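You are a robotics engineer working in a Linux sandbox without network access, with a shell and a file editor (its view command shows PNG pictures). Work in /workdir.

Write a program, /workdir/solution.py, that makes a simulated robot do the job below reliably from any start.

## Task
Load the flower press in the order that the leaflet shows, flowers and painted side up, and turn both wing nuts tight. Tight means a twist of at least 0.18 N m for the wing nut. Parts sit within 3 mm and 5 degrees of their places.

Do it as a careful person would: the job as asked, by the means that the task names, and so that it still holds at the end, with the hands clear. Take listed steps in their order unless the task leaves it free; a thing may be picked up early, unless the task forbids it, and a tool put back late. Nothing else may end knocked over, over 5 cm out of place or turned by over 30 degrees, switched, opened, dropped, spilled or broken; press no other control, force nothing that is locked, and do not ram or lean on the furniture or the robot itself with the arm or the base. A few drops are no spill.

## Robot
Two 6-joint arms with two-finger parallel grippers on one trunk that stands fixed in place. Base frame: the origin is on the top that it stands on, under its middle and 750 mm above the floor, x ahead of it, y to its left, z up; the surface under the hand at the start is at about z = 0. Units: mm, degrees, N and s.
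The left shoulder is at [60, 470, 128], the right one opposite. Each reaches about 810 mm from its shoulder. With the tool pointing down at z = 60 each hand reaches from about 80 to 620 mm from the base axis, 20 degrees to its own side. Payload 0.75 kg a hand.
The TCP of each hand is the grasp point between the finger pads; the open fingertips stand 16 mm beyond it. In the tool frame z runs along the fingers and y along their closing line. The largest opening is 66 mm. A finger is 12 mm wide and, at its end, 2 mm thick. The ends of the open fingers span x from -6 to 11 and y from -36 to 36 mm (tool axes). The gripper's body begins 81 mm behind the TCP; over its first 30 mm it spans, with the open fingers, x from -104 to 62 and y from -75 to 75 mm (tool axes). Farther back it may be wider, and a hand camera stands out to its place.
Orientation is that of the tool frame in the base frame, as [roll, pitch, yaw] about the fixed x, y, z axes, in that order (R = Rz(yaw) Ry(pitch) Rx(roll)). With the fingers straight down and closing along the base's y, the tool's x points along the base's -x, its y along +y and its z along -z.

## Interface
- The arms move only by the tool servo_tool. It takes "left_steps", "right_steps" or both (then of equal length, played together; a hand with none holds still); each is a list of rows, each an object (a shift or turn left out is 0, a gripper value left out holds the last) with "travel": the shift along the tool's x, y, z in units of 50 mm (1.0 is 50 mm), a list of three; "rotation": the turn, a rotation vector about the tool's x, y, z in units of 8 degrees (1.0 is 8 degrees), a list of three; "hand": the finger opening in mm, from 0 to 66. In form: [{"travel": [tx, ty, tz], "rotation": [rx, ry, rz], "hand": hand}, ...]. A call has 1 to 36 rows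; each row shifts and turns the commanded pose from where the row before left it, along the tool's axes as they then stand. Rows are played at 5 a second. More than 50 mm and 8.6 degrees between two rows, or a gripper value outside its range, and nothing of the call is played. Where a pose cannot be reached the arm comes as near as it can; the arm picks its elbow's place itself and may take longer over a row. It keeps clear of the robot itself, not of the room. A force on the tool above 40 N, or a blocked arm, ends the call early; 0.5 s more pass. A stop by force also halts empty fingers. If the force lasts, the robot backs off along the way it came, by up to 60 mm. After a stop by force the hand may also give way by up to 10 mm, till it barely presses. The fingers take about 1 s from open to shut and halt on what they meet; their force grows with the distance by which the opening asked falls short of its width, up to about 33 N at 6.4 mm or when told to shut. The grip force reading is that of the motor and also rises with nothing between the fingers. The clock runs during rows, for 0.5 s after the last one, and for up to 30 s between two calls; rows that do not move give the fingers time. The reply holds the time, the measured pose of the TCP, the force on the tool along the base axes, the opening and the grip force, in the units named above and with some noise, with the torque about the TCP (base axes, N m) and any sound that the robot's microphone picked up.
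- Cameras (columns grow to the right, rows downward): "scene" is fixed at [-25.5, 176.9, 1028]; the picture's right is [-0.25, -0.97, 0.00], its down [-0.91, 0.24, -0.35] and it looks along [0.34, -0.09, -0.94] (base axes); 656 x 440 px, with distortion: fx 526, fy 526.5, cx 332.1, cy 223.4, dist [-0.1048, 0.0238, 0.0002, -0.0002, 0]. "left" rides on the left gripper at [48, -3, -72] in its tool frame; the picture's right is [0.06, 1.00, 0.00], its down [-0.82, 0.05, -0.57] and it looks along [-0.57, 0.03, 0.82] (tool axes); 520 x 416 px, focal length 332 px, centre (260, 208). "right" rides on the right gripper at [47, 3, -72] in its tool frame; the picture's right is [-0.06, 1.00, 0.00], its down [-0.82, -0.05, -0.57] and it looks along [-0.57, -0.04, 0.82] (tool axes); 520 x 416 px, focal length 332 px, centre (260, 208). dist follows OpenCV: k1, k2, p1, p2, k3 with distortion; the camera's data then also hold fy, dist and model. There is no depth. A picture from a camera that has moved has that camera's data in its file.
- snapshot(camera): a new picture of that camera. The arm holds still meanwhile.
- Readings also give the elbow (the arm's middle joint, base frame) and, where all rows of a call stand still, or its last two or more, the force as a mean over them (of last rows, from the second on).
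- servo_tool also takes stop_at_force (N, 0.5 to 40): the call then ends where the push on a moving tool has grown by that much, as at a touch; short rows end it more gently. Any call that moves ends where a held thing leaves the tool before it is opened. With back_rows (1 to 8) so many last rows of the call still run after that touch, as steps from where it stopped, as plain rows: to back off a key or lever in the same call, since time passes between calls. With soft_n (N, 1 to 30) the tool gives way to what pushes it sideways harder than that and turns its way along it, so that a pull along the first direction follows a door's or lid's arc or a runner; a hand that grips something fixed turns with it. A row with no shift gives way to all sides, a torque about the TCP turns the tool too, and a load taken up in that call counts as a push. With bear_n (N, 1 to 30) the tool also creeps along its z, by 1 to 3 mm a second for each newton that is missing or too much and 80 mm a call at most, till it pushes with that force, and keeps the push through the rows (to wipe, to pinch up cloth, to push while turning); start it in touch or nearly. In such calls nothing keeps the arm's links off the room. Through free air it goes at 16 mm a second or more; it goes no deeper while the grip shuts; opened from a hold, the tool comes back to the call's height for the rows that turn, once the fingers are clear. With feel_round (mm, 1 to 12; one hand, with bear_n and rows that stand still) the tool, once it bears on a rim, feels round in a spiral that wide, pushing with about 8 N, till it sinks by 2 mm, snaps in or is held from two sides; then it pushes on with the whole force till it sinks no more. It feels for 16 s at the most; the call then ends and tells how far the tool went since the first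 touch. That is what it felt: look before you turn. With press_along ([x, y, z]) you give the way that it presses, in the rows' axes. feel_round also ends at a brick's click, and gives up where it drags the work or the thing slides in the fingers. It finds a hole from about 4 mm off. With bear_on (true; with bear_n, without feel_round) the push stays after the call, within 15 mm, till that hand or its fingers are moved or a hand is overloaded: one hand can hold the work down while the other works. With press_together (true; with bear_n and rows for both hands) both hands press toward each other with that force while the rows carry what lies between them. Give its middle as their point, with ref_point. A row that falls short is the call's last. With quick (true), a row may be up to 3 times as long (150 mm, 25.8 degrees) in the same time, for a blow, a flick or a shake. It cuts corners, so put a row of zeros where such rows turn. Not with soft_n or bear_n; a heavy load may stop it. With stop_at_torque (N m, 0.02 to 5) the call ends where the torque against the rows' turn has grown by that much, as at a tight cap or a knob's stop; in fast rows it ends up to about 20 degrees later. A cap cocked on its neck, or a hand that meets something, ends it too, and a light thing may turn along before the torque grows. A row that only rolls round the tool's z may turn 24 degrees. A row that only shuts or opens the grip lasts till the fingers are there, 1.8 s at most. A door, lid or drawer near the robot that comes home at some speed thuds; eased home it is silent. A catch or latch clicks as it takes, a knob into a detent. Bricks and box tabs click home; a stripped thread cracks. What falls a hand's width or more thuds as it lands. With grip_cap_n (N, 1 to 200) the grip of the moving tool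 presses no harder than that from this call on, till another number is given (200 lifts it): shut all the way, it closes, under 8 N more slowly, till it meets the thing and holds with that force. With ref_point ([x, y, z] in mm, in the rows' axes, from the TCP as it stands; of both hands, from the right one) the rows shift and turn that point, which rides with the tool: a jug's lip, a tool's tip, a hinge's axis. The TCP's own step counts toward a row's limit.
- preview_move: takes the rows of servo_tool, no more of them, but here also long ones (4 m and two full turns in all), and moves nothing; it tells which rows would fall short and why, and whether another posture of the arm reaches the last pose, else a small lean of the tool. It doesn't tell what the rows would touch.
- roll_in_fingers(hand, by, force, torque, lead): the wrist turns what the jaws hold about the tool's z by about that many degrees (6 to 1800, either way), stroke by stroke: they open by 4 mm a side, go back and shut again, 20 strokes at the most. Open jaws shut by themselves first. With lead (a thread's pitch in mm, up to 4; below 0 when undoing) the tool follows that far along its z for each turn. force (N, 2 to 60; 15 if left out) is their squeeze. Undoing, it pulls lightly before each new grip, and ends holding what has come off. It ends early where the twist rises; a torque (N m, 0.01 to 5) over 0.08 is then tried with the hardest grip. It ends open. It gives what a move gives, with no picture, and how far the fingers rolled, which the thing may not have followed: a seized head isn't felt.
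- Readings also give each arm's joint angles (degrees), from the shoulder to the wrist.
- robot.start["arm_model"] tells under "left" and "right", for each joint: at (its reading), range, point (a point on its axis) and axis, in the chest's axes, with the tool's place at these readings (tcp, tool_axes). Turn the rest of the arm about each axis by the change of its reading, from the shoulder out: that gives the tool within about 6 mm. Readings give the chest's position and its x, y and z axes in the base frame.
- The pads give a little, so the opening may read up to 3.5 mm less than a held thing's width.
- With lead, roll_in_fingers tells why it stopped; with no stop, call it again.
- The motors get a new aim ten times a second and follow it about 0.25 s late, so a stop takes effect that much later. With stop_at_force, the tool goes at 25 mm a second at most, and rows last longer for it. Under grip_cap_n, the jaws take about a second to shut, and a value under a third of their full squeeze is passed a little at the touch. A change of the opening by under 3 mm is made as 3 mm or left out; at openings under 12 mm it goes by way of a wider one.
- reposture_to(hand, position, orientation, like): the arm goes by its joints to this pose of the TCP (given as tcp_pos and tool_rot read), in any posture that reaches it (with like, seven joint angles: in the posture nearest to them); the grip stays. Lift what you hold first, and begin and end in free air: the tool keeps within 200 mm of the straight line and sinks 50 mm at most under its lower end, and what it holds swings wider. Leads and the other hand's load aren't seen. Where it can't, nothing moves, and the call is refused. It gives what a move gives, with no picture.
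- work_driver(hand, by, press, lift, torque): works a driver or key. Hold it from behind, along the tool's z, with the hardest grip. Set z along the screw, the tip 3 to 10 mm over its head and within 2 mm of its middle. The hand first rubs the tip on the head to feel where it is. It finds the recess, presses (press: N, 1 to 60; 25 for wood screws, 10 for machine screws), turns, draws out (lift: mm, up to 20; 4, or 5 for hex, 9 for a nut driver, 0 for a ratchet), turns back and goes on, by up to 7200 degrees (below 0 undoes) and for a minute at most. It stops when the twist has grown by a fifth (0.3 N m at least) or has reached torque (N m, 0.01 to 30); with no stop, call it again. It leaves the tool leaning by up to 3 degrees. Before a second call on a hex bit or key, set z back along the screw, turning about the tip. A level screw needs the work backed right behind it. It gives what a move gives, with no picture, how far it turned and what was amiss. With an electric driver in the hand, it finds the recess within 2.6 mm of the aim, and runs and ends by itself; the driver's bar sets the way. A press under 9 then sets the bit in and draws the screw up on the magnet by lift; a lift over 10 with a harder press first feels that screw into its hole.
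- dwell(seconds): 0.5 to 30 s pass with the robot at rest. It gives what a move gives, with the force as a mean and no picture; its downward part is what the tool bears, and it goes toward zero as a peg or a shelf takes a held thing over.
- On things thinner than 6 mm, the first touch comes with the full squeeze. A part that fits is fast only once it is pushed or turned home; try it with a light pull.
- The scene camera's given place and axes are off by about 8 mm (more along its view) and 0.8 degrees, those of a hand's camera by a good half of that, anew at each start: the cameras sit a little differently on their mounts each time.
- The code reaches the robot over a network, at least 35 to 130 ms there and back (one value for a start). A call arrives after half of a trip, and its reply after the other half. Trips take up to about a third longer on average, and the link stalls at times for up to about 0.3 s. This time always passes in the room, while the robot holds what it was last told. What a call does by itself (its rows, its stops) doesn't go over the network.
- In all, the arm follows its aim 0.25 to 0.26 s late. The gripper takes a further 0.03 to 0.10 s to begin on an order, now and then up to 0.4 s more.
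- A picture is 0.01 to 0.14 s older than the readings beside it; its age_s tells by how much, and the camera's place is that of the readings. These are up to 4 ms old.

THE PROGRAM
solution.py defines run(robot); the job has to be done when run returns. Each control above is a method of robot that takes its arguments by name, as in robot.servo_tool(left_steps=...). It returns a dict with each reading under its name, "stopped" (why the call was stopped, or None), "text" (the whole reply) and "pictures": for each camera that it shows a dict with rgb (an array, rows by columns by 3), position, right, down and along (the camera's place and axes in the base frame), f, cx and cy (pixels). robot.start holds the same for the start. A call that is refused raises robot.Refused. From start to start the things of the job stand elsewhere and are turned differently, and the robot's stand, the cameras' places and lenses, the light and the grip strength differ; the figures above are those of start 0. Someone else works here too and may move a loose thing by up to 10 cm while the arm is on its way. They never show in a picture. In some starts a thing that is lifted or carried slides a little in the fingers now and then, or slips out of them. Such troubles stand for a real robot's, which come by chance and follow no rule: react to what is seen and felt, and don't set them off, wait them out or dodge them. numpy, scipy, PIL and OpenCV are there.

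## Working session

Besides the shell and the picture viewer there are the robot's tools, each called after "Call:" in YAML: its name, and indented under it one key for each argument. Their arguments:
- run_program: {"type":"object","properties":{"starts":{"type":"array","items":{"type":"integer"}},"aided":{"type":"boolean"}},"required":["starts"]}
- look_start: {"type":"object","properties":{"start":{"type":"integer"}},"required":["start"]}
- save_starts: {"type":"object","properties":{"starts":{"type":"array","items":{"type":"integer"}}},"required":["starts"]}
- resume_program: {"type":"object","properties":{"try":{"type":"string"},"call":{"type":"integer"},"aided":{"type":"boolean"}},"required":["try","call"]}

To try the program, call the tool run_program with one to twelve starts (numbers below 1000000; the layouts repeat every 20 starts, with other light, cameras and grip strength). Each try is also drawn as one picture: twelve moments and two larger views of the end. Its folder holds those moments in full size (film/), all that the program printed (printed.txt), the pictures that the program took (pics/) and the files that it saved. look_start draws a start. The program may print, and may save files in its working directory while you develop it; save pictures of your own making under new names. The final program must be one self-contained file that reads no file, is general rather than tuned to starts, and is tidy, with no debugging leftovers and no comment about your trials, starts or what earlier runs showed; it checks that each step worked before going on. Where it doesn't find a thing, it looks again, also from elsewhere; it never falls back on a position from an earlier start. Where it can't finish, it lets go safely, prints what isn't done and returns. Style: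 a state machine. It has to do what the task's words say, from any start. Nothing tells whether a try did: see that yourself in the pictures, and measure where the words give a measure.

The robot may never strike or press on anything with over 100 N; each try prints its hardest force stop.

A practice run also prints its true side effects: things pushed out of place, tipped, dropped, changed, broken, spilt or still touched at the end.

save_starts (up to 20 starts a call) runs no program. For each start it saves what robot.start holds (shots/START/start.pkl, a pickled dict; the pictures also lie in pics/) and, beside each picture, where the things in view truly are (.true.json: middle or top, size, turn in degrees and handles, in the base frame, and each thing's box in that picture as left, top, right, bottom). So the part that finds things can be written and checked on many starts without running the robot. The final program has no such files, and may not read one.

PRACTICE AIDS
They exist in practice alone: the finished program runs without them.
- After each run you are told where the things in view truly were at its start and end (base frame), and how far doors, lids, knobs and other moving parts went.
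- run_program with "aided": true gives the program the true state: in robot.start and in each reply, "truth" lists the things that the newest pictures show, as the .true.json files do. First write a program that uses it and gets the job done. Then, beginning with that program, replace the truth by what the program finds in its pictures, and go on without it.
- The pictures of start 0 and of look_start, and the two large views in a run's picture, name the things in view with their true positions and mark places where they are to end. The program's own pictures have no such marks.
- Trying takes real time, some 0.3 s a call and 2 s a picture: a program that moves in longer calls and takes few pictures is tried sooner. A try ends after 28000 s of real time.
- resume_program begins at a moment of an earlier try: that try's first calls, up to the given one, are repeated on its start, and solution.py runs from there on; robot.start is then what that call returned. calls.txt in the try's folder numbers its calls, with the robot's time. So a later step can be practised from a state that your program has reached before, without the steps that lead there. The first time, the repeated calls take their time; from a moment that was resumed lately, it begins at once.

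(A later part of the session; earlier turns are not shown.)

Call:
run_program:
  starts: [0]
  aided: true

```text
start 0: the program ran to its end; ended at 23 s after 26 calls; force stops 0; side effects: none; picture: runs/002_start0/film.png
truly, at the start (base frame, mm): flower press base middle [343.0, -36.0, 41.0], turned 4.0 degrees; corrugated card middle [241.0, 291.0, 16.0], turned -84.0 degrees; lavender blotter middle [395.0, -220.0, 16.0], turned -91.0 degrees; corrugated card middle [315.0, 297.0, 16.0], turned -85.0 degrees; fern blotter middle [245.0, -220.0, 16.0], turned -90.0 degrees; corrugated card middle [391.0, 304.0, 16.0], turned -86.0 degrees; daisy blotter middle [319.0, -220.0, 16.0], turned -89.0 degrees; corrugated card middle [464.0, 310.0, 16.0], turned -87.0 degrees; painted top board middle [469.0, -220.0, 19.0], turned -90.0 degrees; bobbin spacer middle [344.0, 447.0, 12.0], turned -91.0 degrees; washer middle [247.0, -350.0, 15.0], turned -90.0 degrees; bobbin spacer middle [390.0, 429.0, 12.0], turned 105.0 degrees; washer middle [302.0, -350.0, 15.0], turned -90.0 degrees; wing nut middle [356.0, -377.0, 12.0], turned -28.0 degrees; wing nut middle [549.0, -217.0, 6.0], turned 83.0 degrees; blotter tray middle [357.0, -255.0, 9.0], turned -90.0 degrees
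truly, at the end (base frame, mm): flower press base middle [343.0, -36.0, 41.0], turned 4.0 degrees; corrugated card middle [241.0, 291.0, 16.0], turned -84.0 degrees; lavender blotter middle [395.0, -220.0, 16.0], turned -91.0 degrees; corrugated card middle [315.0, 297.0, 16.0], turned -85.0 degrees; fern blotter middle [245.0, -220.0, 16.0], turned -90.0 degrees; corrugated card middle [391.0, 304.0, 16.0], turned -86.0 degrees; daisy blotter middle [319.0, -220.0, 16.0], turned -89.0 degrees; corrugated card middle [464.0, 310.0, 16.0], turned -87.0 degrees; painted top board middle [469.0, -220.0, 19.0], turned -90.0 degrees; bobbin spacer middle [344.0, 447.0, 12.0], turned -91.0 degrees; washer middle [247.0, -350.0, 15.0], turned -90.0 degrees; bobbin spacer middle [390.0, 429.0, 12.0], turned 105.0 degrees; washer middle [302.0, -350.0, 15.0], turned -90.0 degrees; wing nut middle [356.0, -377.0, 12.0], turned -28.0 degrees; wing nut middle [549.0, -217.0, 6.0], turned 83.0 degrees; card tray middle [350.0, 335.0, 7.0], turned -85.0 degrees
st'>, 'pictures': <class 'dict'>}
snap right ['stopped', 'text', 'taken', 'truth', 'pictures'] 0.7578976154327393
taken
[398.3, -59.2, 229.1] [-179.8, 19.6, -179.6] 2.1
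[398.4, -59.1, 229.1] [-179.8, 19.6, -179.6] 2.9
[398.4, -59.1, 229.2] [-179.8, 19.6, -179.6] 3.7
right aim [470, -40, 200] [180.  25. 180.] got [471.4, -42.0, 200.0] [-179.9, 24.9, 179.7] [-7.5, -8.6, -3.4] 4.8 None [] 0.86
snap right ['stopped', 'text', 'taken', 'truth', 'pictures'] 0.6678969860076904
right aim [330, -36, 140] [180. -20. 180.] got [332.1, -32.5, 127.9] [-179.2, -19.5, -180.0] [10.7, 15.1, 0.8] 6.9 None [] 1.59
snap right ['stopped', 'text', 'taken', 'truth', 'pictures'] 0.7193775177001953
right aim [270, -36, 110] [180.   0. 180.] got [269.1, -37.4, 115.0] [179.9, -0.6, 180.0] [4.9, 10.8, -0.2] 8.3 None [] 1.07
snap right ['stopped', 'text', 'taken', 'truth', 'pictures'] 0.5656859874725342
right aim [356, -377, 140] [180.   0. 180.] got [355.3, -376.5, 139.8] [178.8, 0.2, 179.7] [6.5, 1.6, -1.7] 10.8 None [] 1.82
right aim [340, -377, 40] [180.   0. 180.] got [341.2, -376.7, 46.7] [179.3, 0.6, 180.0] [1.2, -0.2, 2.7] 12.0 None [] 0.95
snap right ['stopped', 'text', 'taken', 'truth', 'pictures'] 0.9267306327819824
right aim [270, -350, 40] [180.   0. 180.] got [269.5, -351.1, 36.2] [-179.5, -0.3, 179.8] [5.5, 2.5, -1.7] 13.1 None [] 0.83
snap right ['stopped', 'text', 'taken', 'truth', 'pictures'] 0.5640292167663574
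right aim [500, -217, 100] [180.   0. 180.] got [496.7, -218.2, 100.0] [-179.9, 0.0, -179.8] [-8.1, -5.2, -0.6] 15.2 None [] 1.63
right aim [535, -217, 40] [180.   0. 180.] got [533.6, -215.7, 40.5] [-179.7, -0.4, -180.0] [-9.8, -4.4, -0.2] 16.2 None [] 0.78
snap right ['stopped', 'text', 'taken', 'truth', 'pictures'] 0.5502102375030518
right aim [400, -300, 200] [180. -20. 180.] got [406.8, -297.7, 191.7] [-180.0, -19.9, -179.9] [8.9, 4.0, 0.7] 18.1 None [] 1.35
snap right ['stopped', 'text', 'taken', 'truth', 'pictures'] 0.7236738204956055
left aim [340, 430, 140] [180.   0. 180.] got [342.7, 427.2, 138.2] [-179.5, -0.5, 179.9] [5.2, -0.7, 2.2] 20.2 None [] 1.46
left aim [340, 430, 45] [180.   0. 180.] got [340.7, 428.8, 48.7] [-179.6, 0.7, 179.9] [1.9, 1.0, 3.4] 21.4 None [] 0.9
snap left ['stopped', 'text', 'taken', 'truth', 'pictures'] 0.5043749809265137
left aim [340, 330, 180] [180. -20. 180.] got [337.7, 334.7, 174.7] [179.5, -20.0, 180.0] [-6.3, 2.3, -1.8] 23.1 None [] 1.23
snap left ['stopped', 'text', 'taken', 'truth', 'pictures'] 0.6588842868804932
```

```bash
cd /workdir; ls -R runs/002_start0 | head -70; head -c 3000 runs/002_start0/printed.txt; head -5 runs/002_start0/calls.txt | cut -c1-400
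```

```text
runs/002_start0:
calls.txt
film
film.png
pics
printed.txt
solution.py

runs/002_start0/film:
00_0s.png
01_0s.png
02_7s.png
03_7s.png
04_12s.png
05_12s.png
06_18s.png
07_18s.png
08_23s.png
09_23s.png
10_23s.png
11_23s.png

runs/002_start0/pics:
000_left.json
000_left.png
000_right.json
000_right.png
000_scene.json
000_scene.png
002_right.json
002_right.png
007_right.json
007_right.png
010_right.json
010_right.png
012_right.json
012_right.png
016_right.json
016_right.png
018_right.json
018_right.png
021_right.json
021_right.png
024_right.json
024_right.png
027_left.json
027_left.png
030_left.json
030_left.png
['Refused', 'start']
right aim [400, -60, 230] [180.  20. 180.] got [397.1, -59.9, 228.2] [-179.7, 19.3, -179.6] [-5.5, -7.0, -3.3] 1.2 None [] 0.94
time_s: 1.2
left_tcp_pos: [308.9, 170.9, 232.1]
left_tool_rot: [179.3, -0.5, 179.7]
left_wrist_force: [1.0, -0.1, 0.4]
left_wrist_torque: [-0.05, 0.02, 0.01]
left_gripper_width: 66.1
left_finger_force: 0.0
left_joint angles: [50.3, 6.4, 0.0, 81.3, -0.1, 93.2, 50.0]
left_elbow: [118.8, 398.9, 420.0]
right_tcp_pos: [397.1, -59.9, 228.2]
right_tool_rot: [-179.7, 19.3, -179.6]
right_wrist_force: [-5.5, -7.0, -3.3]
right_wrist_torque: [-0.15, 0.23, -0.02]
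right_gripper_width: 66.1
right_finger_force: 0.1
right_joint angles: [56.6, 28.9, 0.0, 50.6, -16.1, 89.8, 54.7]
right_elbow: [169.0, -306.0, 362.1]
right joints allow a turn about the tool's z of: [120.0, -230.0]
chest position: [-0.0, -0.2, 128.1]
chest axes: [[1.0, 0.0, 0.0], [0.0, 1.0, 0.0], [0.0, 0.0, 1.0]]
{'stopped': <class 'NoneType'>, 'text': <class 'str'>, 'time_s': <class 'float'>, 'left_tcp_pos': <class 'list'>, 'left_tool_rot': <class 'list'>, 'left_wrist_force': <class 'list'>, 'left_wrist_torque': <class 'list'>, 'left_gripper_width': <class 'float'>, 'left_finger_force': <class 'float'>, 'left_joint angles': <class 'list'>, 'left_elbow': <class 'list'>, 'right_tcp_pos': <class 'list'>, 'right_tool_rot': <class 'list'>, 'right_wrist_force': <class 'list'>, 'right_wrist_torque': <class 'list'>, 'right_gripper_width': <class 'float'>, 'right_finger_force': <class 'float'>, 'right_joint angles': <class 'list'>, 'right_elbow': <class 'list'>, "right joints allow a turn about the tool's z of": <class 'list'>, 'chest position': <class 'list'>, 'chest axes': <class 'list'>, 'truth': <class 'list'>, 'pictures': <class 'dict'>}
snap right ['stopped', 'text', 'taken', 'truth', 'pictures'] 0.7578976154327393
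taken
[398.3, -59.2, 229.1] [-179.8, 19.6, -179.6] 2.1
[398.4, -59.1, 229.1] [-179.8, 19.6, -179.6] 2.9
[398.4, -59.1, 229.2] [-179.8, 19.6, -179.6] 3.7
right aim [470, -40, 200] [180.  25. 180.] got [471.4, -42.0, 200.0] [-179.9, 24.9, 179.7] [-7.5, -8.6, -3.4] 4.8 None [] 0.86
snap right ['stopped', 'text', 'taken', 'truth', 'pictures'] 0.6678969860076904
right aim [330, -36, 140] [180. -20. 180.] got [332.1, -32.5, 127.9] [-179.2, -19.5, -180.0] [10.7, 15.1, 0.8] 6.9 None [] 1.59
snap right ['stopped', 'text', 'taken', 'truth', 'pictures'] 0.7193775177001953
right aim [270, -36, 110] [180.   0. 180.] got [269.1, -37.4, 115.0] [179.9, -0.6, 180.0] [4.9, 10.8, -0.2] 8.3 None [] 1.07
sna1 1.2 s servo_tool
2 1.3 s snapshot
3 2.1 s servo_tool
4 2.9 s servo_tool
5 3.7 s servo_tool
```

```bash
cd /workdir; cat > mont.py <<'EOF'
import sys, cv2, numpy as np
def mont(files,out,cols=3,scale=1.0,crop=None,label=True):
    ims=[]
    for f in files:
        im=cv2.imread(f) if isinstance(f,str) else f
        if crop: im=im[crop[1]:crop[3],crop[0]:crop[2]]
        if scale!=1: im=cv2.resize(im,None,fx=scale,fy=scale,interpolation=cv2.INTER_CUBIC if scale>1 else cv2.INTER_AREA)
        im=im.copy()
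        if label and isinstance(f,str): cv2.putText(im,f.split('/')[-1][:-4],(3,12),0,0.45,(0,0,255),1)
        ims.append(im)
    h=max(i.shape[0] for i in ims);w=max(i.shape[1] for i in ims)
    rows=(len(ims)+cols-1)//cols
    M=np.zeros((rows*h,cols*w,3),np.uint8)
    for k,i in enumerate(ims): M[k//cols*h:k//cols*h+i.shape[0],k%cols*w:k%cols*w+i.shape[1]]=i
    cv2.imwrite(out,M)
if __name__=='__main__':
    import argparse
    a=argparse.ArgumentParser();a.add_argument('f',nargs='+');a.add_argument('-o',default='v/m.png');a.add_argument('-c',type=int,default=3);a.add_argument('-s',type=float,default=1);a.add_argument('-r',type=int,nargs=4)
    a=a.parse_args();mont(a.f,a.o,a.c,a.s,a.r)
EOF
P=runs/002_start0/pics; python3 mont.py $P/0{10,12,16,18,21,24,27,30,07}_*.png; python3 -c "
import cv2
im=cv2.imread('$P/002_right.png')[::-1,::-1]; im2=cv2.imread('$P/007_right.png')[::-1,::-1]
import numpy as np
cv2.imwrite('v/l.png',cv2.resize(np.hstack([im,im2]),None,fx=1.6,fy=1.6,interpolation=cv2.INTER_CUBIC))"
```

```text
(no output)
```

View /workdir/v/m.png

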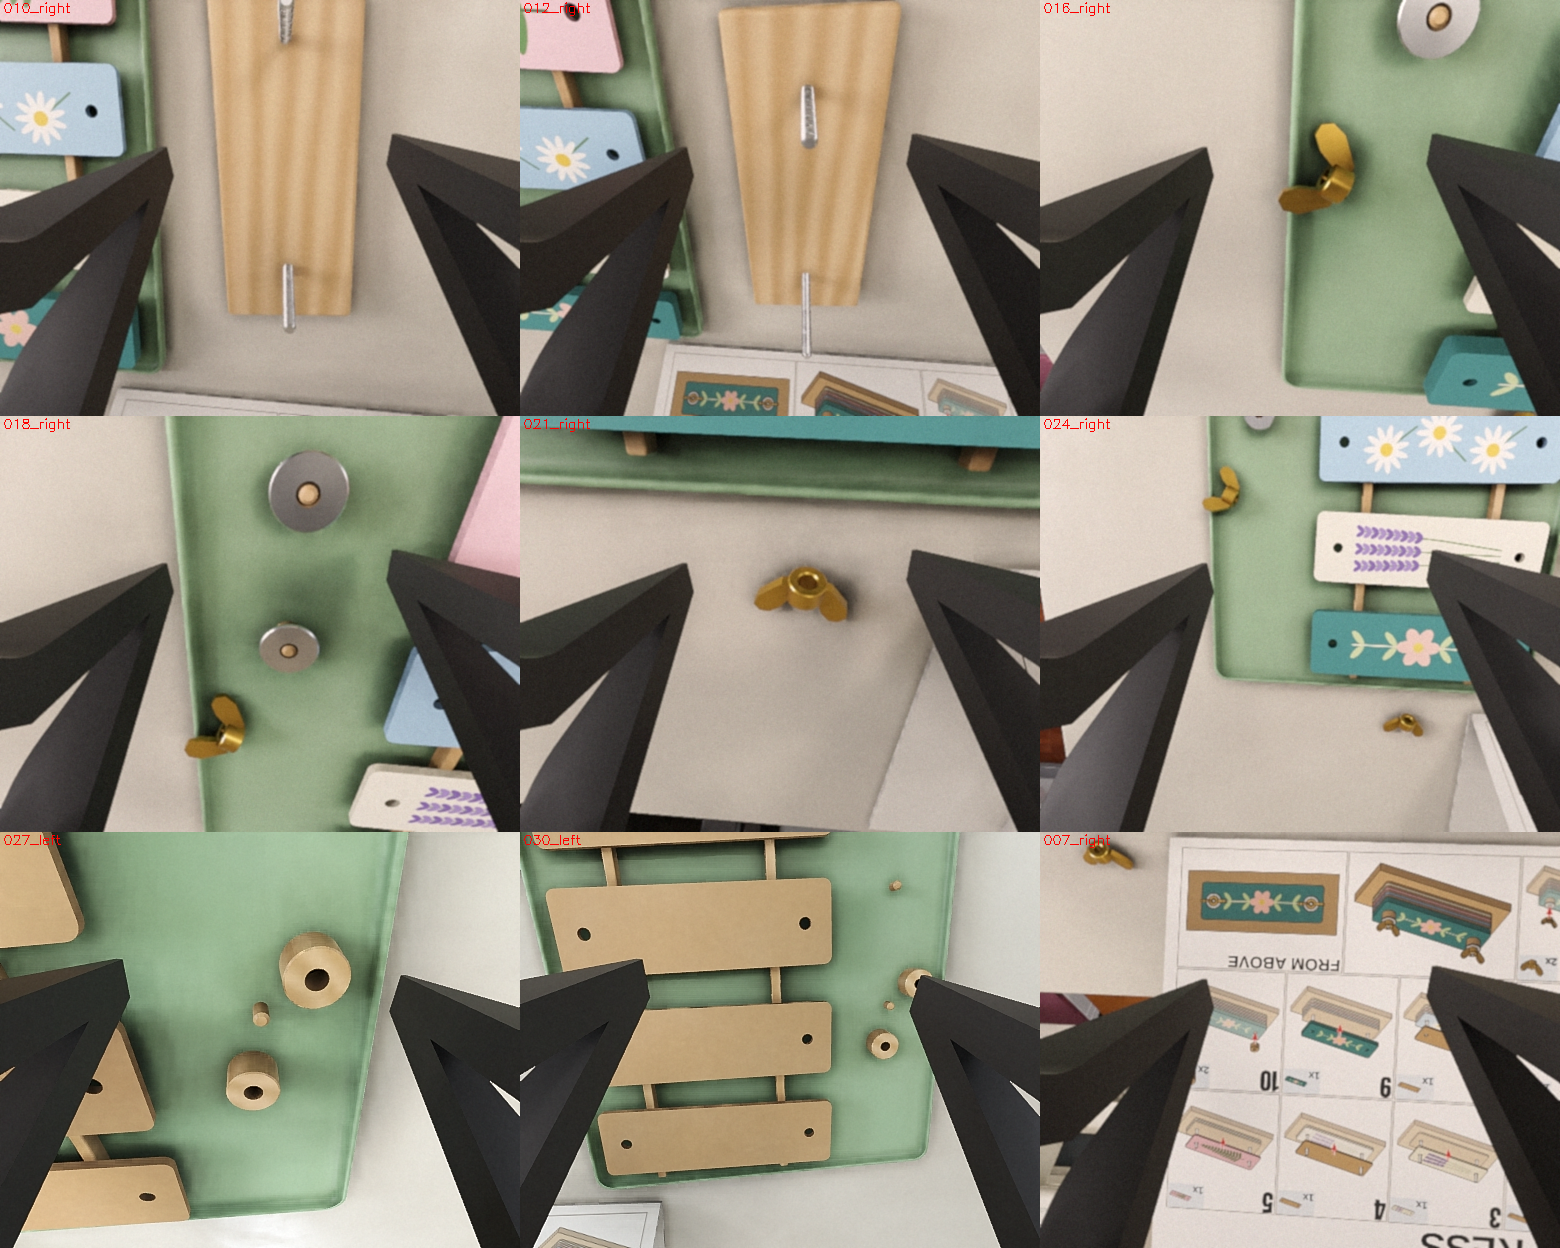

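View /workdir/v/l.png

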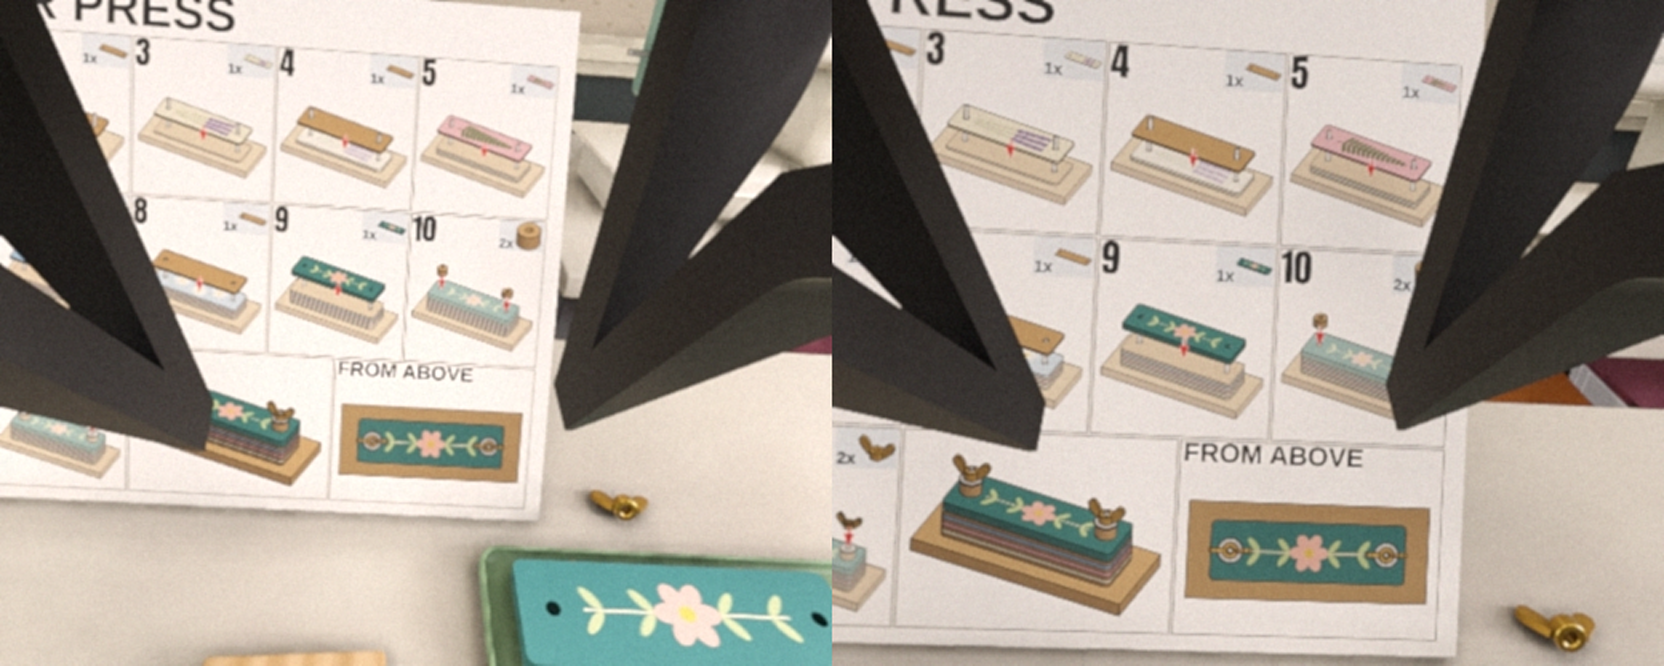

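```bash
cd /workdir; python3 -c "
import cv2,numpy as np
from mont import mont
P='runs/002_start0/pics/'
def c(f,x,y,r=50): return cv2.resize(cv2.imread(P+f+'.png')[max(0,y-r):y+r,x-r:x+r],None,fx=4,fy=4,interpolation=cv2.INTER_CUBIC)
mont([c('012_right',290,118),c('010_right',289,295),c('012_right',287,315),c('016_right',280,170),c('021_right',282,178),c('018_right',308,75),c('027_left',315,138),c('030_left',285,90)],'v/m.png',4)
ims=[cv2.imread(f'shots/{i}/pics/000_{h}.png') for h in ('left','right') for i in range(8)]
mont(ims,'v/l.png',4,0.7)
"
```

```text
(no output)
```

View /workdir/v/m.png

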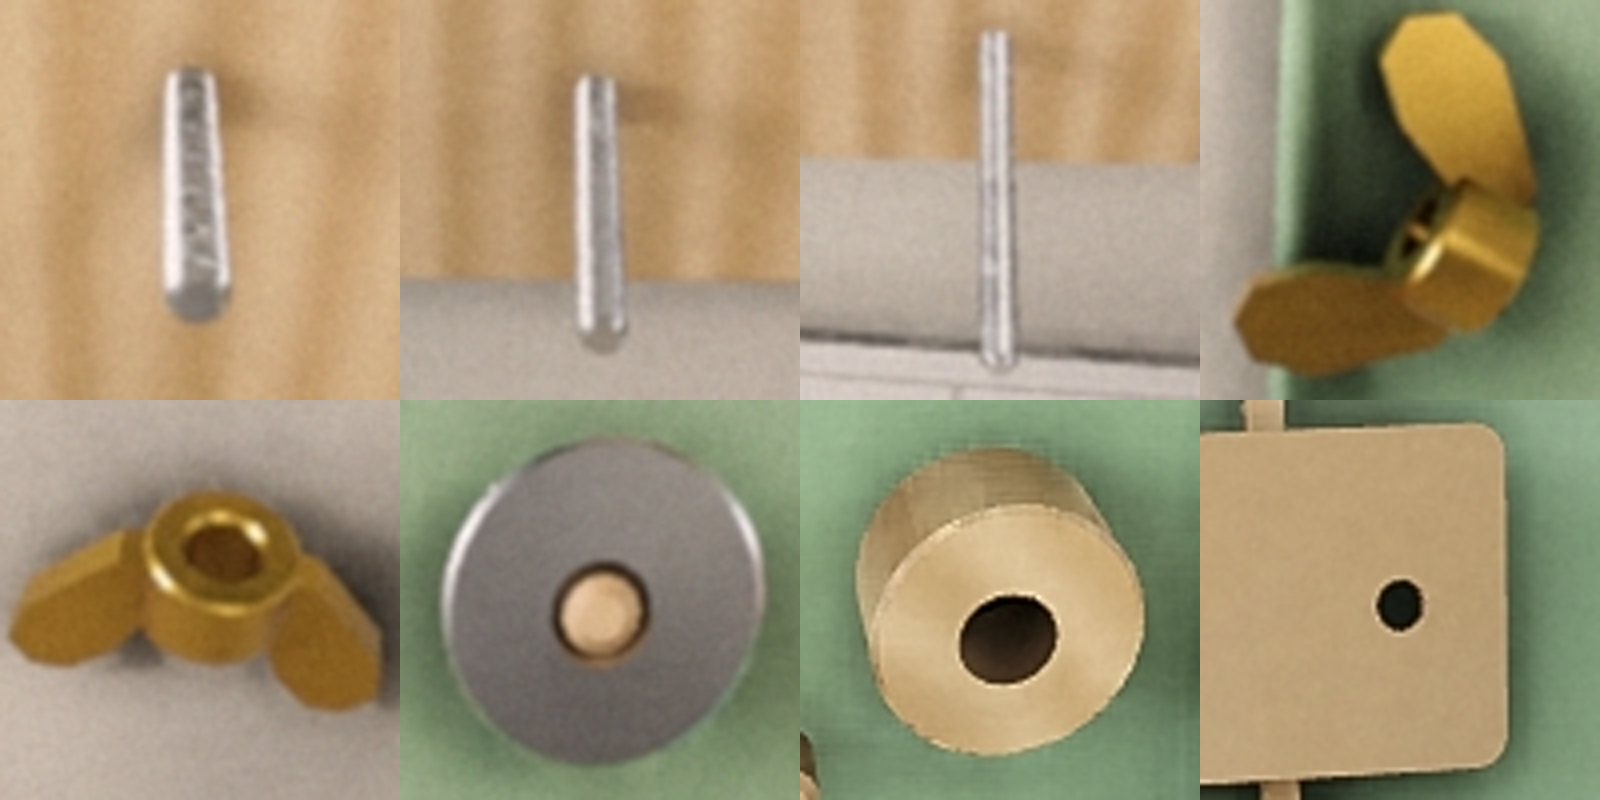

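View /workdir/v/l.png

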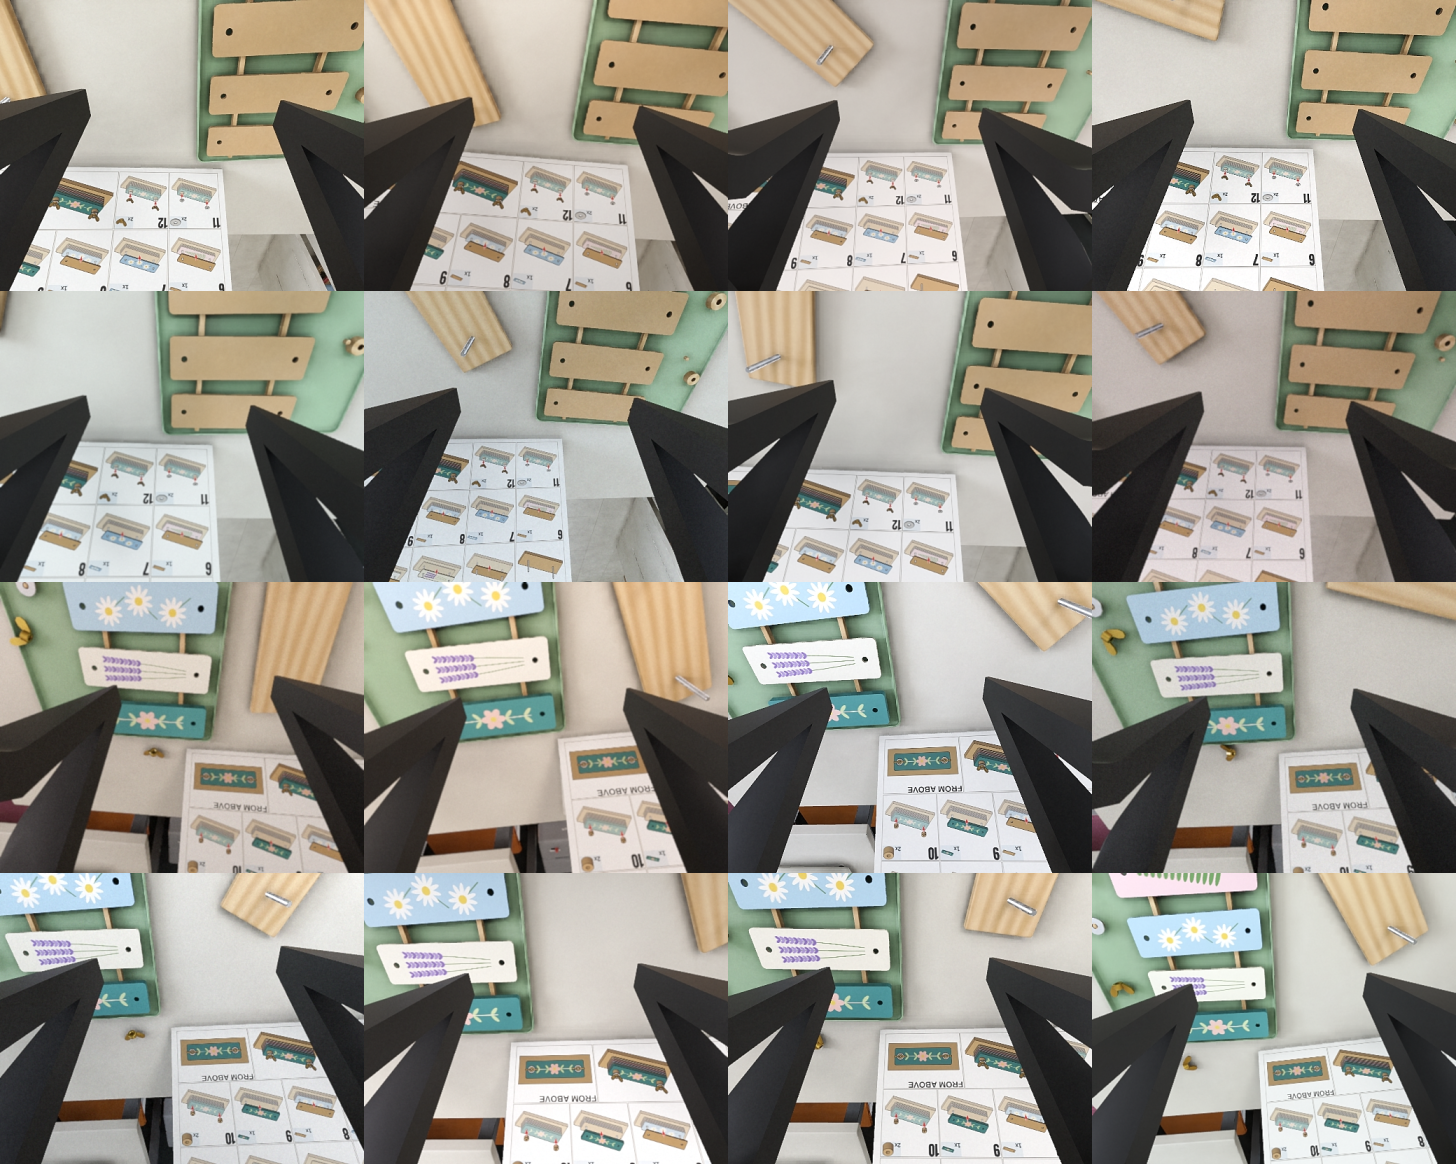

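```bash
cd /workdir; cat > lib.py <<'EOF'
import numpy as np, pickle
from scipy.spatial.transform import Rotation as Rot
np.set_printoptions(precision=2,suppress=True,linewidth=160)
def pose(r,h):
    return np.array(r[h+'_tcp_pos'],float), Rot.from_euler('xyz',r[h+'_tool_rot'],degrees=True).as_matrix()
def rv(R): return Rot.from_matrix(R).as_rotvec(degrees=True)
def rm(v): return Rot.from_rotvec(v,degrees=True).as_matrix()
def down(yaw=0,pitch=0,roll=0):
    return rm([0,0,yaw])@rm([0,pitch,0])@rm([roll,0,0])@np.diag([-1.,1,-1])
class Dev:
    def __init__(s,robot):
        s.robot=robot; s.r=robot.start; s.log=[]
        s.cmd={h:pose(s.r,h) for h in('left','right')}
        s.shots=[]
    def rows(s,h,wps,step=40,ang=7,hand=None):
        p,R=s.cmd[h]; out=[]
        for p1,R1 in wps:
            p1=np.array(p1,float)
            v=rv(R.T@R1)
            n=max(1,int(np.ceil(max(np.linalg.norm(p1-p)/step,np.linalg.norm(v)/ang))))
            for i in range(n):
                row={'travel':(R.T@(p1-p)/n/50).tolist(),'rotation':(v/n/8).tolist()}
                if hand is not None: row['hand']=hand
                out.append(row); R=R@rm(v/n)
            p=p1;R=R1
        s.cmd[h]=(p,R)
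        return out
    def path(s,h,wps,step=40,ang=7,hand=None,still=0,**k):
        rows=s.rows(h,wps,step,ang,hand)+[{}]*still
        while rows:
            s.r=s.robot.servo_tool(**{h+'_steps':rows[:36]},**k); rows=rows[36:]
        s.log.append((h,s.cmd[h],{k:v for k,v in s.r.items() if k!='pictures'}))
        if s.r['stopped']: print('STOP',s.r['stopped'])
        return s.r
    def go(s,h,p,R,**k): return s.path(h,[(p,R)],**k)
    def err(s,h):
        p,R=pose(s.r,h); return np.r_[p-s.cmd[h][0],rv(R@s.cmd[h][1].T)]
    def snap(s,c,tag=''):
        r=s.robot.snapshot(camera=c)
        s.shots.append(dict(cam=c,tag=tag,pic=r['pictures'][c],truth=r.get('truth'),r={k:v for k,v in s.r.items() if k!='pictures'}))
        return r['pictures'][c]
    def save(s):
        pickle.dump(dict(log=s.log,shots=s.shots,start=s.robot.start),open('data.pkl','wb'))
EOF
cat > solution.py <<'EOF'
import sys; sys.path.insert(0,'/workdir')
from lib import *
def run(robot):
    D=Dev(robot); h='right'
    P=np.array([300,-60,120.]);R=down()
    D.go(h,P,R); print('arrive',D.err(h))
    D.go(h,P,R,still=5); print('wait',D.err(h))
    for ax in range(3):
        e=np.eye(3)[ax]
        for d in [1,2,3,4,6,8,7,6,5,4,2,0,-2,-4,-6,-8,0]:
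            D.go(h,P+d*e,R,still=1); print(ax,d,pose(D.r,h)[0]-P,D.err(h)[3:],D.r[h+'_wrist_force'])
    for d in [.3,.6,1,1.5,2,1.5,1,.5,0,-.5,-1,-2,0]:
        D.go(h,P,down(d),still=1); print('yaw',d,pose(D.r,h)[0]-P,rv(pose(D.r,h)[1]@R.T),D.r[h+'_wrist_torque'])
    rng=np.random.default_rng(0)
    for A in (10,6,10,6):
      for k in range(3):
        D.go(h,P+rng.normal(size=3)*15,R)
        w=[]
        for i in range(12):
            a=A*(1-i/12)*(-1)**i
            w.append((P+a*np.array([.7,-.3,.7]),rm(a*np.array([.1,.1,.1]))@R))
        D.path(h,w+[(P,R)],still=1); print('dither',A,D.err(h))
    D.save()
EOF
```

```text
(no output)
```

Call:
run_program:
  starts: [0]

```text
start 0: the program ran to its end; ended at 118 s after 90 calls; force stops 0; side effects: none; picture: runs/003_start0/film.png
truly, at the start (base frame, mm): flower press base middle [343.0, -36.0, 41.0], turned 4.0 degrees; corrugated card middle [241.0, 291.0, 16.0], turned -84.0 degrees; lavender blotter middle [395.0, -220.0, 16.0], turned -91.0 degrees; corrugated card middle [315.0, 297.0, 16.0], turned -85.0 degrees; fern blotter middle [245.0, -220.0, 16.0], turned -90.0 degrees; corrugated card middle [391.0, 304.0, 16.0], turned -86.0 degrees; daisy blotter middle [319.0, -220.0, 16.0], turned -89.0 degrees; corrugated card middle [464.0, 310.0, 16.0], turned -87.0 degrees; painted top board middle [469.0, -220.0, 19.0], turned -90.0 degrees; bobbin spacer middle [344.0, 447.0, 12.0], turned -91.0 degrees; washer middle [247.0, -350.0, 15.0], turned -90.0 degrees; bobbin spacer middle [390.0, 429.0, 12.0], turned 105.0 degrees; washer middle [302.0, -350.0, 15.0], turned -90.0 degrees; wing nut middle [356.0, -377.0, 12.0], turned -28.0 degrees; wing nut middle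 [549.0, -217.0, 6.0], turned 83.0 degrees; blotter tray middle [357.0, -255.0, 9.0], turned -90.0 degrees
truly, at the end (base frame, mm): flower press base middle [343.0, -36.0, 41.0], turned 4.0 degrees; corrugated card middle [241.0, 291.0, 16.0], turned -84.0 degrees; lavender blotter middle [395.0, -220.0, 16.0], turned -91.0 degrees; corrugated card middle [315.0, 297.0, 16.0], turned -85.0 degrees; fern blotter middle [245.0, -220.0, 16.0], turned -90.0 degrees; corrugated card middle [391.0, 304.0, 16.0], turned -86.0 degrees; daisy blotter middle [319.0, -220.0, 16.0], turned -89.0 degrees; corrugated card middle [464.0, 310.0, 16.0], turned -87.0 degrees; painted top board middle [469.0, -220.0, 19.0], turned -90.0 degrees; bobbin spacer middle [344.0, 447.0, 12.0], turned -91.0 degrees; washer middle [247.0, -350.0, 15.0], turned -90.0 degrees; bobbin spacer middle [390.0, 429.0, 12.0], turned 105.0 degrees; washer middle [302.0, -350.0, 15.0], turned -90.0 degrees; wing nut middle [549.0, -217.0, 6.0], turned 83.0 degrees; blotter tray middle [357.0, -255.0, 9.0], turned -90.0 degrees; card tray middle [350.0, 335.0, 7.0], turned -85.0 degrees

1 -2 [-1.3 -0.9 -8.9] [-1.   0.4  0.1] [6.8, 11.7, 0.5]
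1 -4 [-0.5 -2.6 -8.4] [-1.   0.4  0.1] [7.0, 11.6, 0.2]
1 -6 [-0.4 -5.  -8.3] [-1.   0.4  0.1] [5.3, 9.4, -0.4]
1 -8 [-1.  -6.3 -7.3] [-1.   0.4  0.1] [5.8, 11.2, 0.2]
1 0 [ 0.4 -1.1  0.2] [ 0.  -0.2  0.1] [-4.1, -6.8, -1.9]
2 1 [ 0.8 -0.3  1.8] [ 0.  -0.2  0.1] [-4.5, -7.6, -1.7]
2 2 [ 0.7 -0.5  2.7] [-0.1 -0.2  0.1] [-3.7, -6.2, -2.2]
2 3 [ 0.6 -0.7  2.9] [-0.1 -0.1  0.1] [-3.5, -5.9, -2.0]
2 4 [ 0.4 -0.9  3.2] [-0.2 -0.1  0.1] [-3.8, -5.9, -3.0]
2 6 [ 0.1 -1.3  3.6] [-0.3 -0.   0.1] [-1.9, -4.2, -2.4]
2 8 [ 0.  -1.4  4.1] [-0.4 -0.   0.1] [-1.6, -4.6, -3.3]
2 7 [ 0.3 -0.6  5.1] [-0.3 -0.1  0.1] [-4.1, -4.7, -3.4]
2 6 [ 0.3 -0.5  5.2] [-0.2 -0.1  0.1] [-0.1, -2.4, -1.2]
2 5 [ 0.3 -0.5  5.3] [-0.2 -0.1  0.1] [-0.6, -1.9, -1.2]
2 4 [ 0.3 -0.4  5.3] [-0.2 -0.1  0.1] [-1.1, -1.8, 0.0]
2 2 [1.1 0.6 4.8] [ 0.1 -0.3  0.1] [2.2, 2.0, 2.6]
2 0 [1.3 1.  3.8] [ 0.2 -0.4  0.1] [0.2, 1.1, 2.7]
2 -2 [1.  0.6 2. ] [ 0.2 -0.3  0.1] [0.9, 1.5, 2.9]
2 -4 [1.2 1.1 1.5] [ 0.3 -0.4  0.1] [0.5, 0.3, 3.5]
2 -6 [ 1.   0.6 -1.7] [ 0.3 -0.4  0.1] [1.8, 1.1, 3.2]
2 -8 [ 1.   1.1 -2.5] [ 0.3 -0.4  0.1] [1.2, 0.3, 2.8]
2 0 [ 0.1 -0.6 -1.6] [-0.1 -0.2  0.1] [-3.7, -5.7, -2.2]
yaw 0.3 [ 0.2 -0.6 -1.3] [-0.1 -0.2  0.1] [0.21, -0.09, -0.01]
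yaw 0.6 [-0.1 -0.2  0. ] [-0.1 -0.   0.6] [0.18, -0.19, -0.03]
yaw 1 [ 0.1 -0.2  0.2] [-0.2 -0.   0.8] [0.18, 0.02, -0.06]
yaw 1.5 [ 0.2 -0.2  0.3] [-0.2 -0.1  1.1] [0.17, -0.01, -0.02]
yaw 2 [ 0.3 -0.1  0.3] [-0.2 -0.1  1.8] [0.02, 0.1, -0.01]
yaw 1.5 [0.2 0.1 0.3] [-0.2 -0.2  1.3] [0.16, 0.03, -0.01]
yaw 1 [-0.1  0.3  0.4] [-0.1 -0.   1.2] [0.08, -0.17, 0.04]
yaw 0.5 [0.  0.3 0.3] [-0.1 -0.1  0.8] [0.01, 0.07, -0.05]
yaw 0 [0.2 0.2 0.3] [-0.2 -0.1 -0. ] [0.07, 0.05, -0.01]
yaw -0.5 [-0.3  0.3  0.2] [-0.1  0.  -0.1] [0.15, -0.19, 0.03]
yaw -1 [-0.1  0.2  0.2] [-0.2 -0.1 -1. ] [0.07, 0.06, 0.0]
yaw -2 [0.  0.1 0.2] [-0.2 -0.1 -1.9] [0.09, 0.08, 0.02]
yaw 0 [0.1 0.1 0.2] [-0.2 -0.1 -0.6] [0.07, 0.04, 0.01]
dither 10 [ 0.3 -0.3  0.5 -0.2 -0.1 -0.1]
dither 10 [-0.1  0.3  1.5 -0.1 -0.2  0.1]
dither 10 [ 0.5 -0.2 -7.4 -0.9  0.4  0.1]
dither 6 [ 0.5 -0.2  2.   0.2 -0.2  0. ]
dither 6 [ 0.7  0.6  0.9  0.2 -0.4  0.1]
dither 6 [ 1.3 -0.7  1.2  0.  -0.2 -0. ]
dither 10 [ 0.6 -0.3 -9.1 -1.   0.4  0.1]
dither 10 [ 0.5  0.2 -7.3 -0.9  0.3  0. ]
dither 10 [ 1.1 -0.8 -9.1 -1.   0.4  0. ]
dither 6 [ 0.6 -1.2  0.8 -0.1 -0.1 -0.1]
dither 6 [ 1.2  0.  -0.1  0.  -0.2 -0. ]
dither 6 [ 1.3 -0.5 -7.8 -0.8  0.3 -0.1]
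```

```bash
cd /workdir; head -52 $(ls -d runs/* | tail -1)/printed.txt
```

```text
arrive [-0.7 -1.3  1.7 -0.3  0.1  0.3]
wait [-0.4 -0.8  1.8 -0.2 -0.   0.2]
0 1 [-0.1 -0.4  1.8] [-0.1 -0.1  0.2] [-3.2, -5.0, 1.0]
0 2 [ 0.  -0.3  1.7] [-0.1 -0.1  0.2] [-3.3, -3.6, 0.5]
0 3 [ 0.9 -0.9  1.7] [-0.1 -0.1  0.1] [-4.3, -7.5, -1.5]
0 4 [ 1.  -0.8  1.8] [ 0.  -0.1  0.1] [-3.8, -7.0, -0.9]
0 6 [ 3.5 -1.1  2. ] [ 0.1 -0.2  0.1] [-4.5, -8.4, -1.5]
0 8 [6.7 0.  2.5] [ 0.1 -0.2  0.1] [-5.4, -7.8, -2.3]
0 7 [6.8 0.1 2.5] [ 0.1 -0.2  0.1] [-3.2, -5.2, -1.5]
0 6 [6.9 0.1 2.4] [ 0.1 -0.2  0.1] [-1.6, -2.6, 0.9]
0 5 [6.6 0.  2.1] [ 0.1 -0.2  0.1] [1.8, 2.4, 1.7]
0 4 [6.  0.1 1.8] [ 0.1 -0.2  0.1] [0.2, -0.3, 1.0]
0 2 [4.2 0.1 0.6] [-0.2 -0.1  0.1] [2.9, 4.4, 1.3]
0 0 [ 1.5 -0.1 -2.2] [-0.4  0.1  0.1] [3.7, 6.3, 1.4]
0 -2 [-0.6 -0.3 -4.1] [-0.6  0.2  0.1] [4.7, 7.7, 1.1]
0 -4 [-2.3  0.4 -4.9] [-0.7  0.2  0.2] [4.4, 7.6, 0.7]
0 -6 [-4.2 -0.1 -7.1] [-0.9  0.3  0.2] [6.3, 9.1, 1.0]
0 -8 [-5.7  0.3 -7.5] [-0.9  0.3  0.2] [5.9, 9.4, 1.3]
0 0 [ 0.2 -0.3 -4.4] [-0.4  0.  -0. ] [-2.5, -3.9, -3.7]
1 1 [ 0.7  0.7 -2.6] [-0.2 -0.1 -0. ] [-3.0, -6.0, -2.8]
1 2 [ 1.2  1.5 -0.4] [-0.1 -0.1 -0. ] [-3.4, -5.7, -1.7]
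1 3 [1.4 2.2 1. ] [ 0.  -0.2  0.1] [-4.3, -8.0, -1.9]
1 4 [1.8 3.2 1.2] [ 0.1 -0.2  0.1] [-4.1, -8.8, -1.6]
1 6 [1.1 4.6 1.3] [ 0.1 -0.3  0.1] [-4.5, -7.7, -1.1]
1 8 [1.3 6.8 1.2] [ 0.1 -0.2  0.1] [-4.3, -8.1, -2.4]
1 7 [1.3 6.8 1.2] [ 0.1 -0.2  0.1] [-0.2, -1.8, 0.5]
1 6 [1.2 6.7 1. ] [ 0.  -0.2  0.2] [1.6, 3.0, 2.3]
1 5 [ 0.5  5.8 -0.3] [-0.2 -0.1  0.2] [2.4, 5.3, 1.9]
1 4 [-0.1  4.6 -1.8] [-0.4 -0.   0.1] [3.1, 6.5, 1.9]
1 2 [-0.5  3.4 -4.4] [-0.7  0.2  0.1] [4.0, 7.4, 1.1]
1 0 [-0.6  0.4 -8.3] [-1.   0.4  0.1] [6.8, 10.7, 0.7]
1 -2 [-1.3 -0.9 -8.9] [-1.   0.4  0.1] [6.8, 11.7, 0.5]
1 -4 [-0.5 -2.6 -8.4] [-1.   0.4  0.1] [7.0, 11.6, 0.2]
1 -6 [-0.4 -5.  -8.3] [-1.   0.4  0.1] [5.3, 9.4, -0.4]
1 -8 [-1.  -6.3 -7.3] [-1.   0.4  0.1] [5.8, 11.2, 0.2]
1 0 [ 0.4 -1.1  0.2] [ 0.  -0.2  0.1] [-4.1, -6.8, -1.9]
2 1 [ 0.8 -0.3  1.8] [ 0.  -0.2  0.1] [-4.5, -7.6, -1.7]
2 2 [ 0.7 -0.5  2.7] [-0.1 -0.2  0.1] [-3.7, -6.2, -2.2]
2 3 [ 0.6 -0.7  2.9] [-0.1 -0.1  0.1] [-3.5, -5.9, -2.0]
2 4 [ 0.4 -0.9  3.2] [-0.2 -0.1  0.1] [-3.8, -5.9, -3.0]
2 6 [ 0.1 -1.3  3.6] [-0.3 -0.   0.1] [-1.9, -4.2, -2.4]
2 8 [ 0.  -1.4  4.1] [-0.4 -0.   0.1] [-1.6, -4.6, -3.3]
2 7 [ 0.3 -0.6  5.1] [-0.3 -0.1  0.1] [-4.1, -4.7, -3.4]
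2 6 [ 0.3 -0.5  5.2] [-0.2 -0.1  0.1] [-0.1, -2.4, -1.2]
2 5 [ 0.3 -0.5  5.3] [-0.2 -0.1  0.1] [-0.6, -1.9, -1.2]
2 4 [ 0.3 -0.4  5.3] [-0.2 -0.1  0.1] [-1.1, -1.8, 0.0]
2 2 [1.1 0.6 4.8] [ 0.1 -0.3  0.1] [2.2, 2.0, 2.6]
2 0 [1.3 1.  3.8] [ 0.2 -0.4  0.1] [0.2, 1.1, 2.7]
2 -2 [1.  0.6 2. ] [ 0.2 -0.3  0.1] [0.9, 1.5, 2.9]
2 -4 [1.2 1.1 1.5] [ 0.3 -0.4  0.1] [0.5, 0.3, 3.5]
2 -6 [ 1.   0.6 -1.7] [ 0.3 -0.4  0.1] [1.8, 1.1, 3.2]
2 -8 [ 1.   1.1 -2.5] [ 0.3 -0.4  0.1] [1.2, 0.3, 2.8]
```

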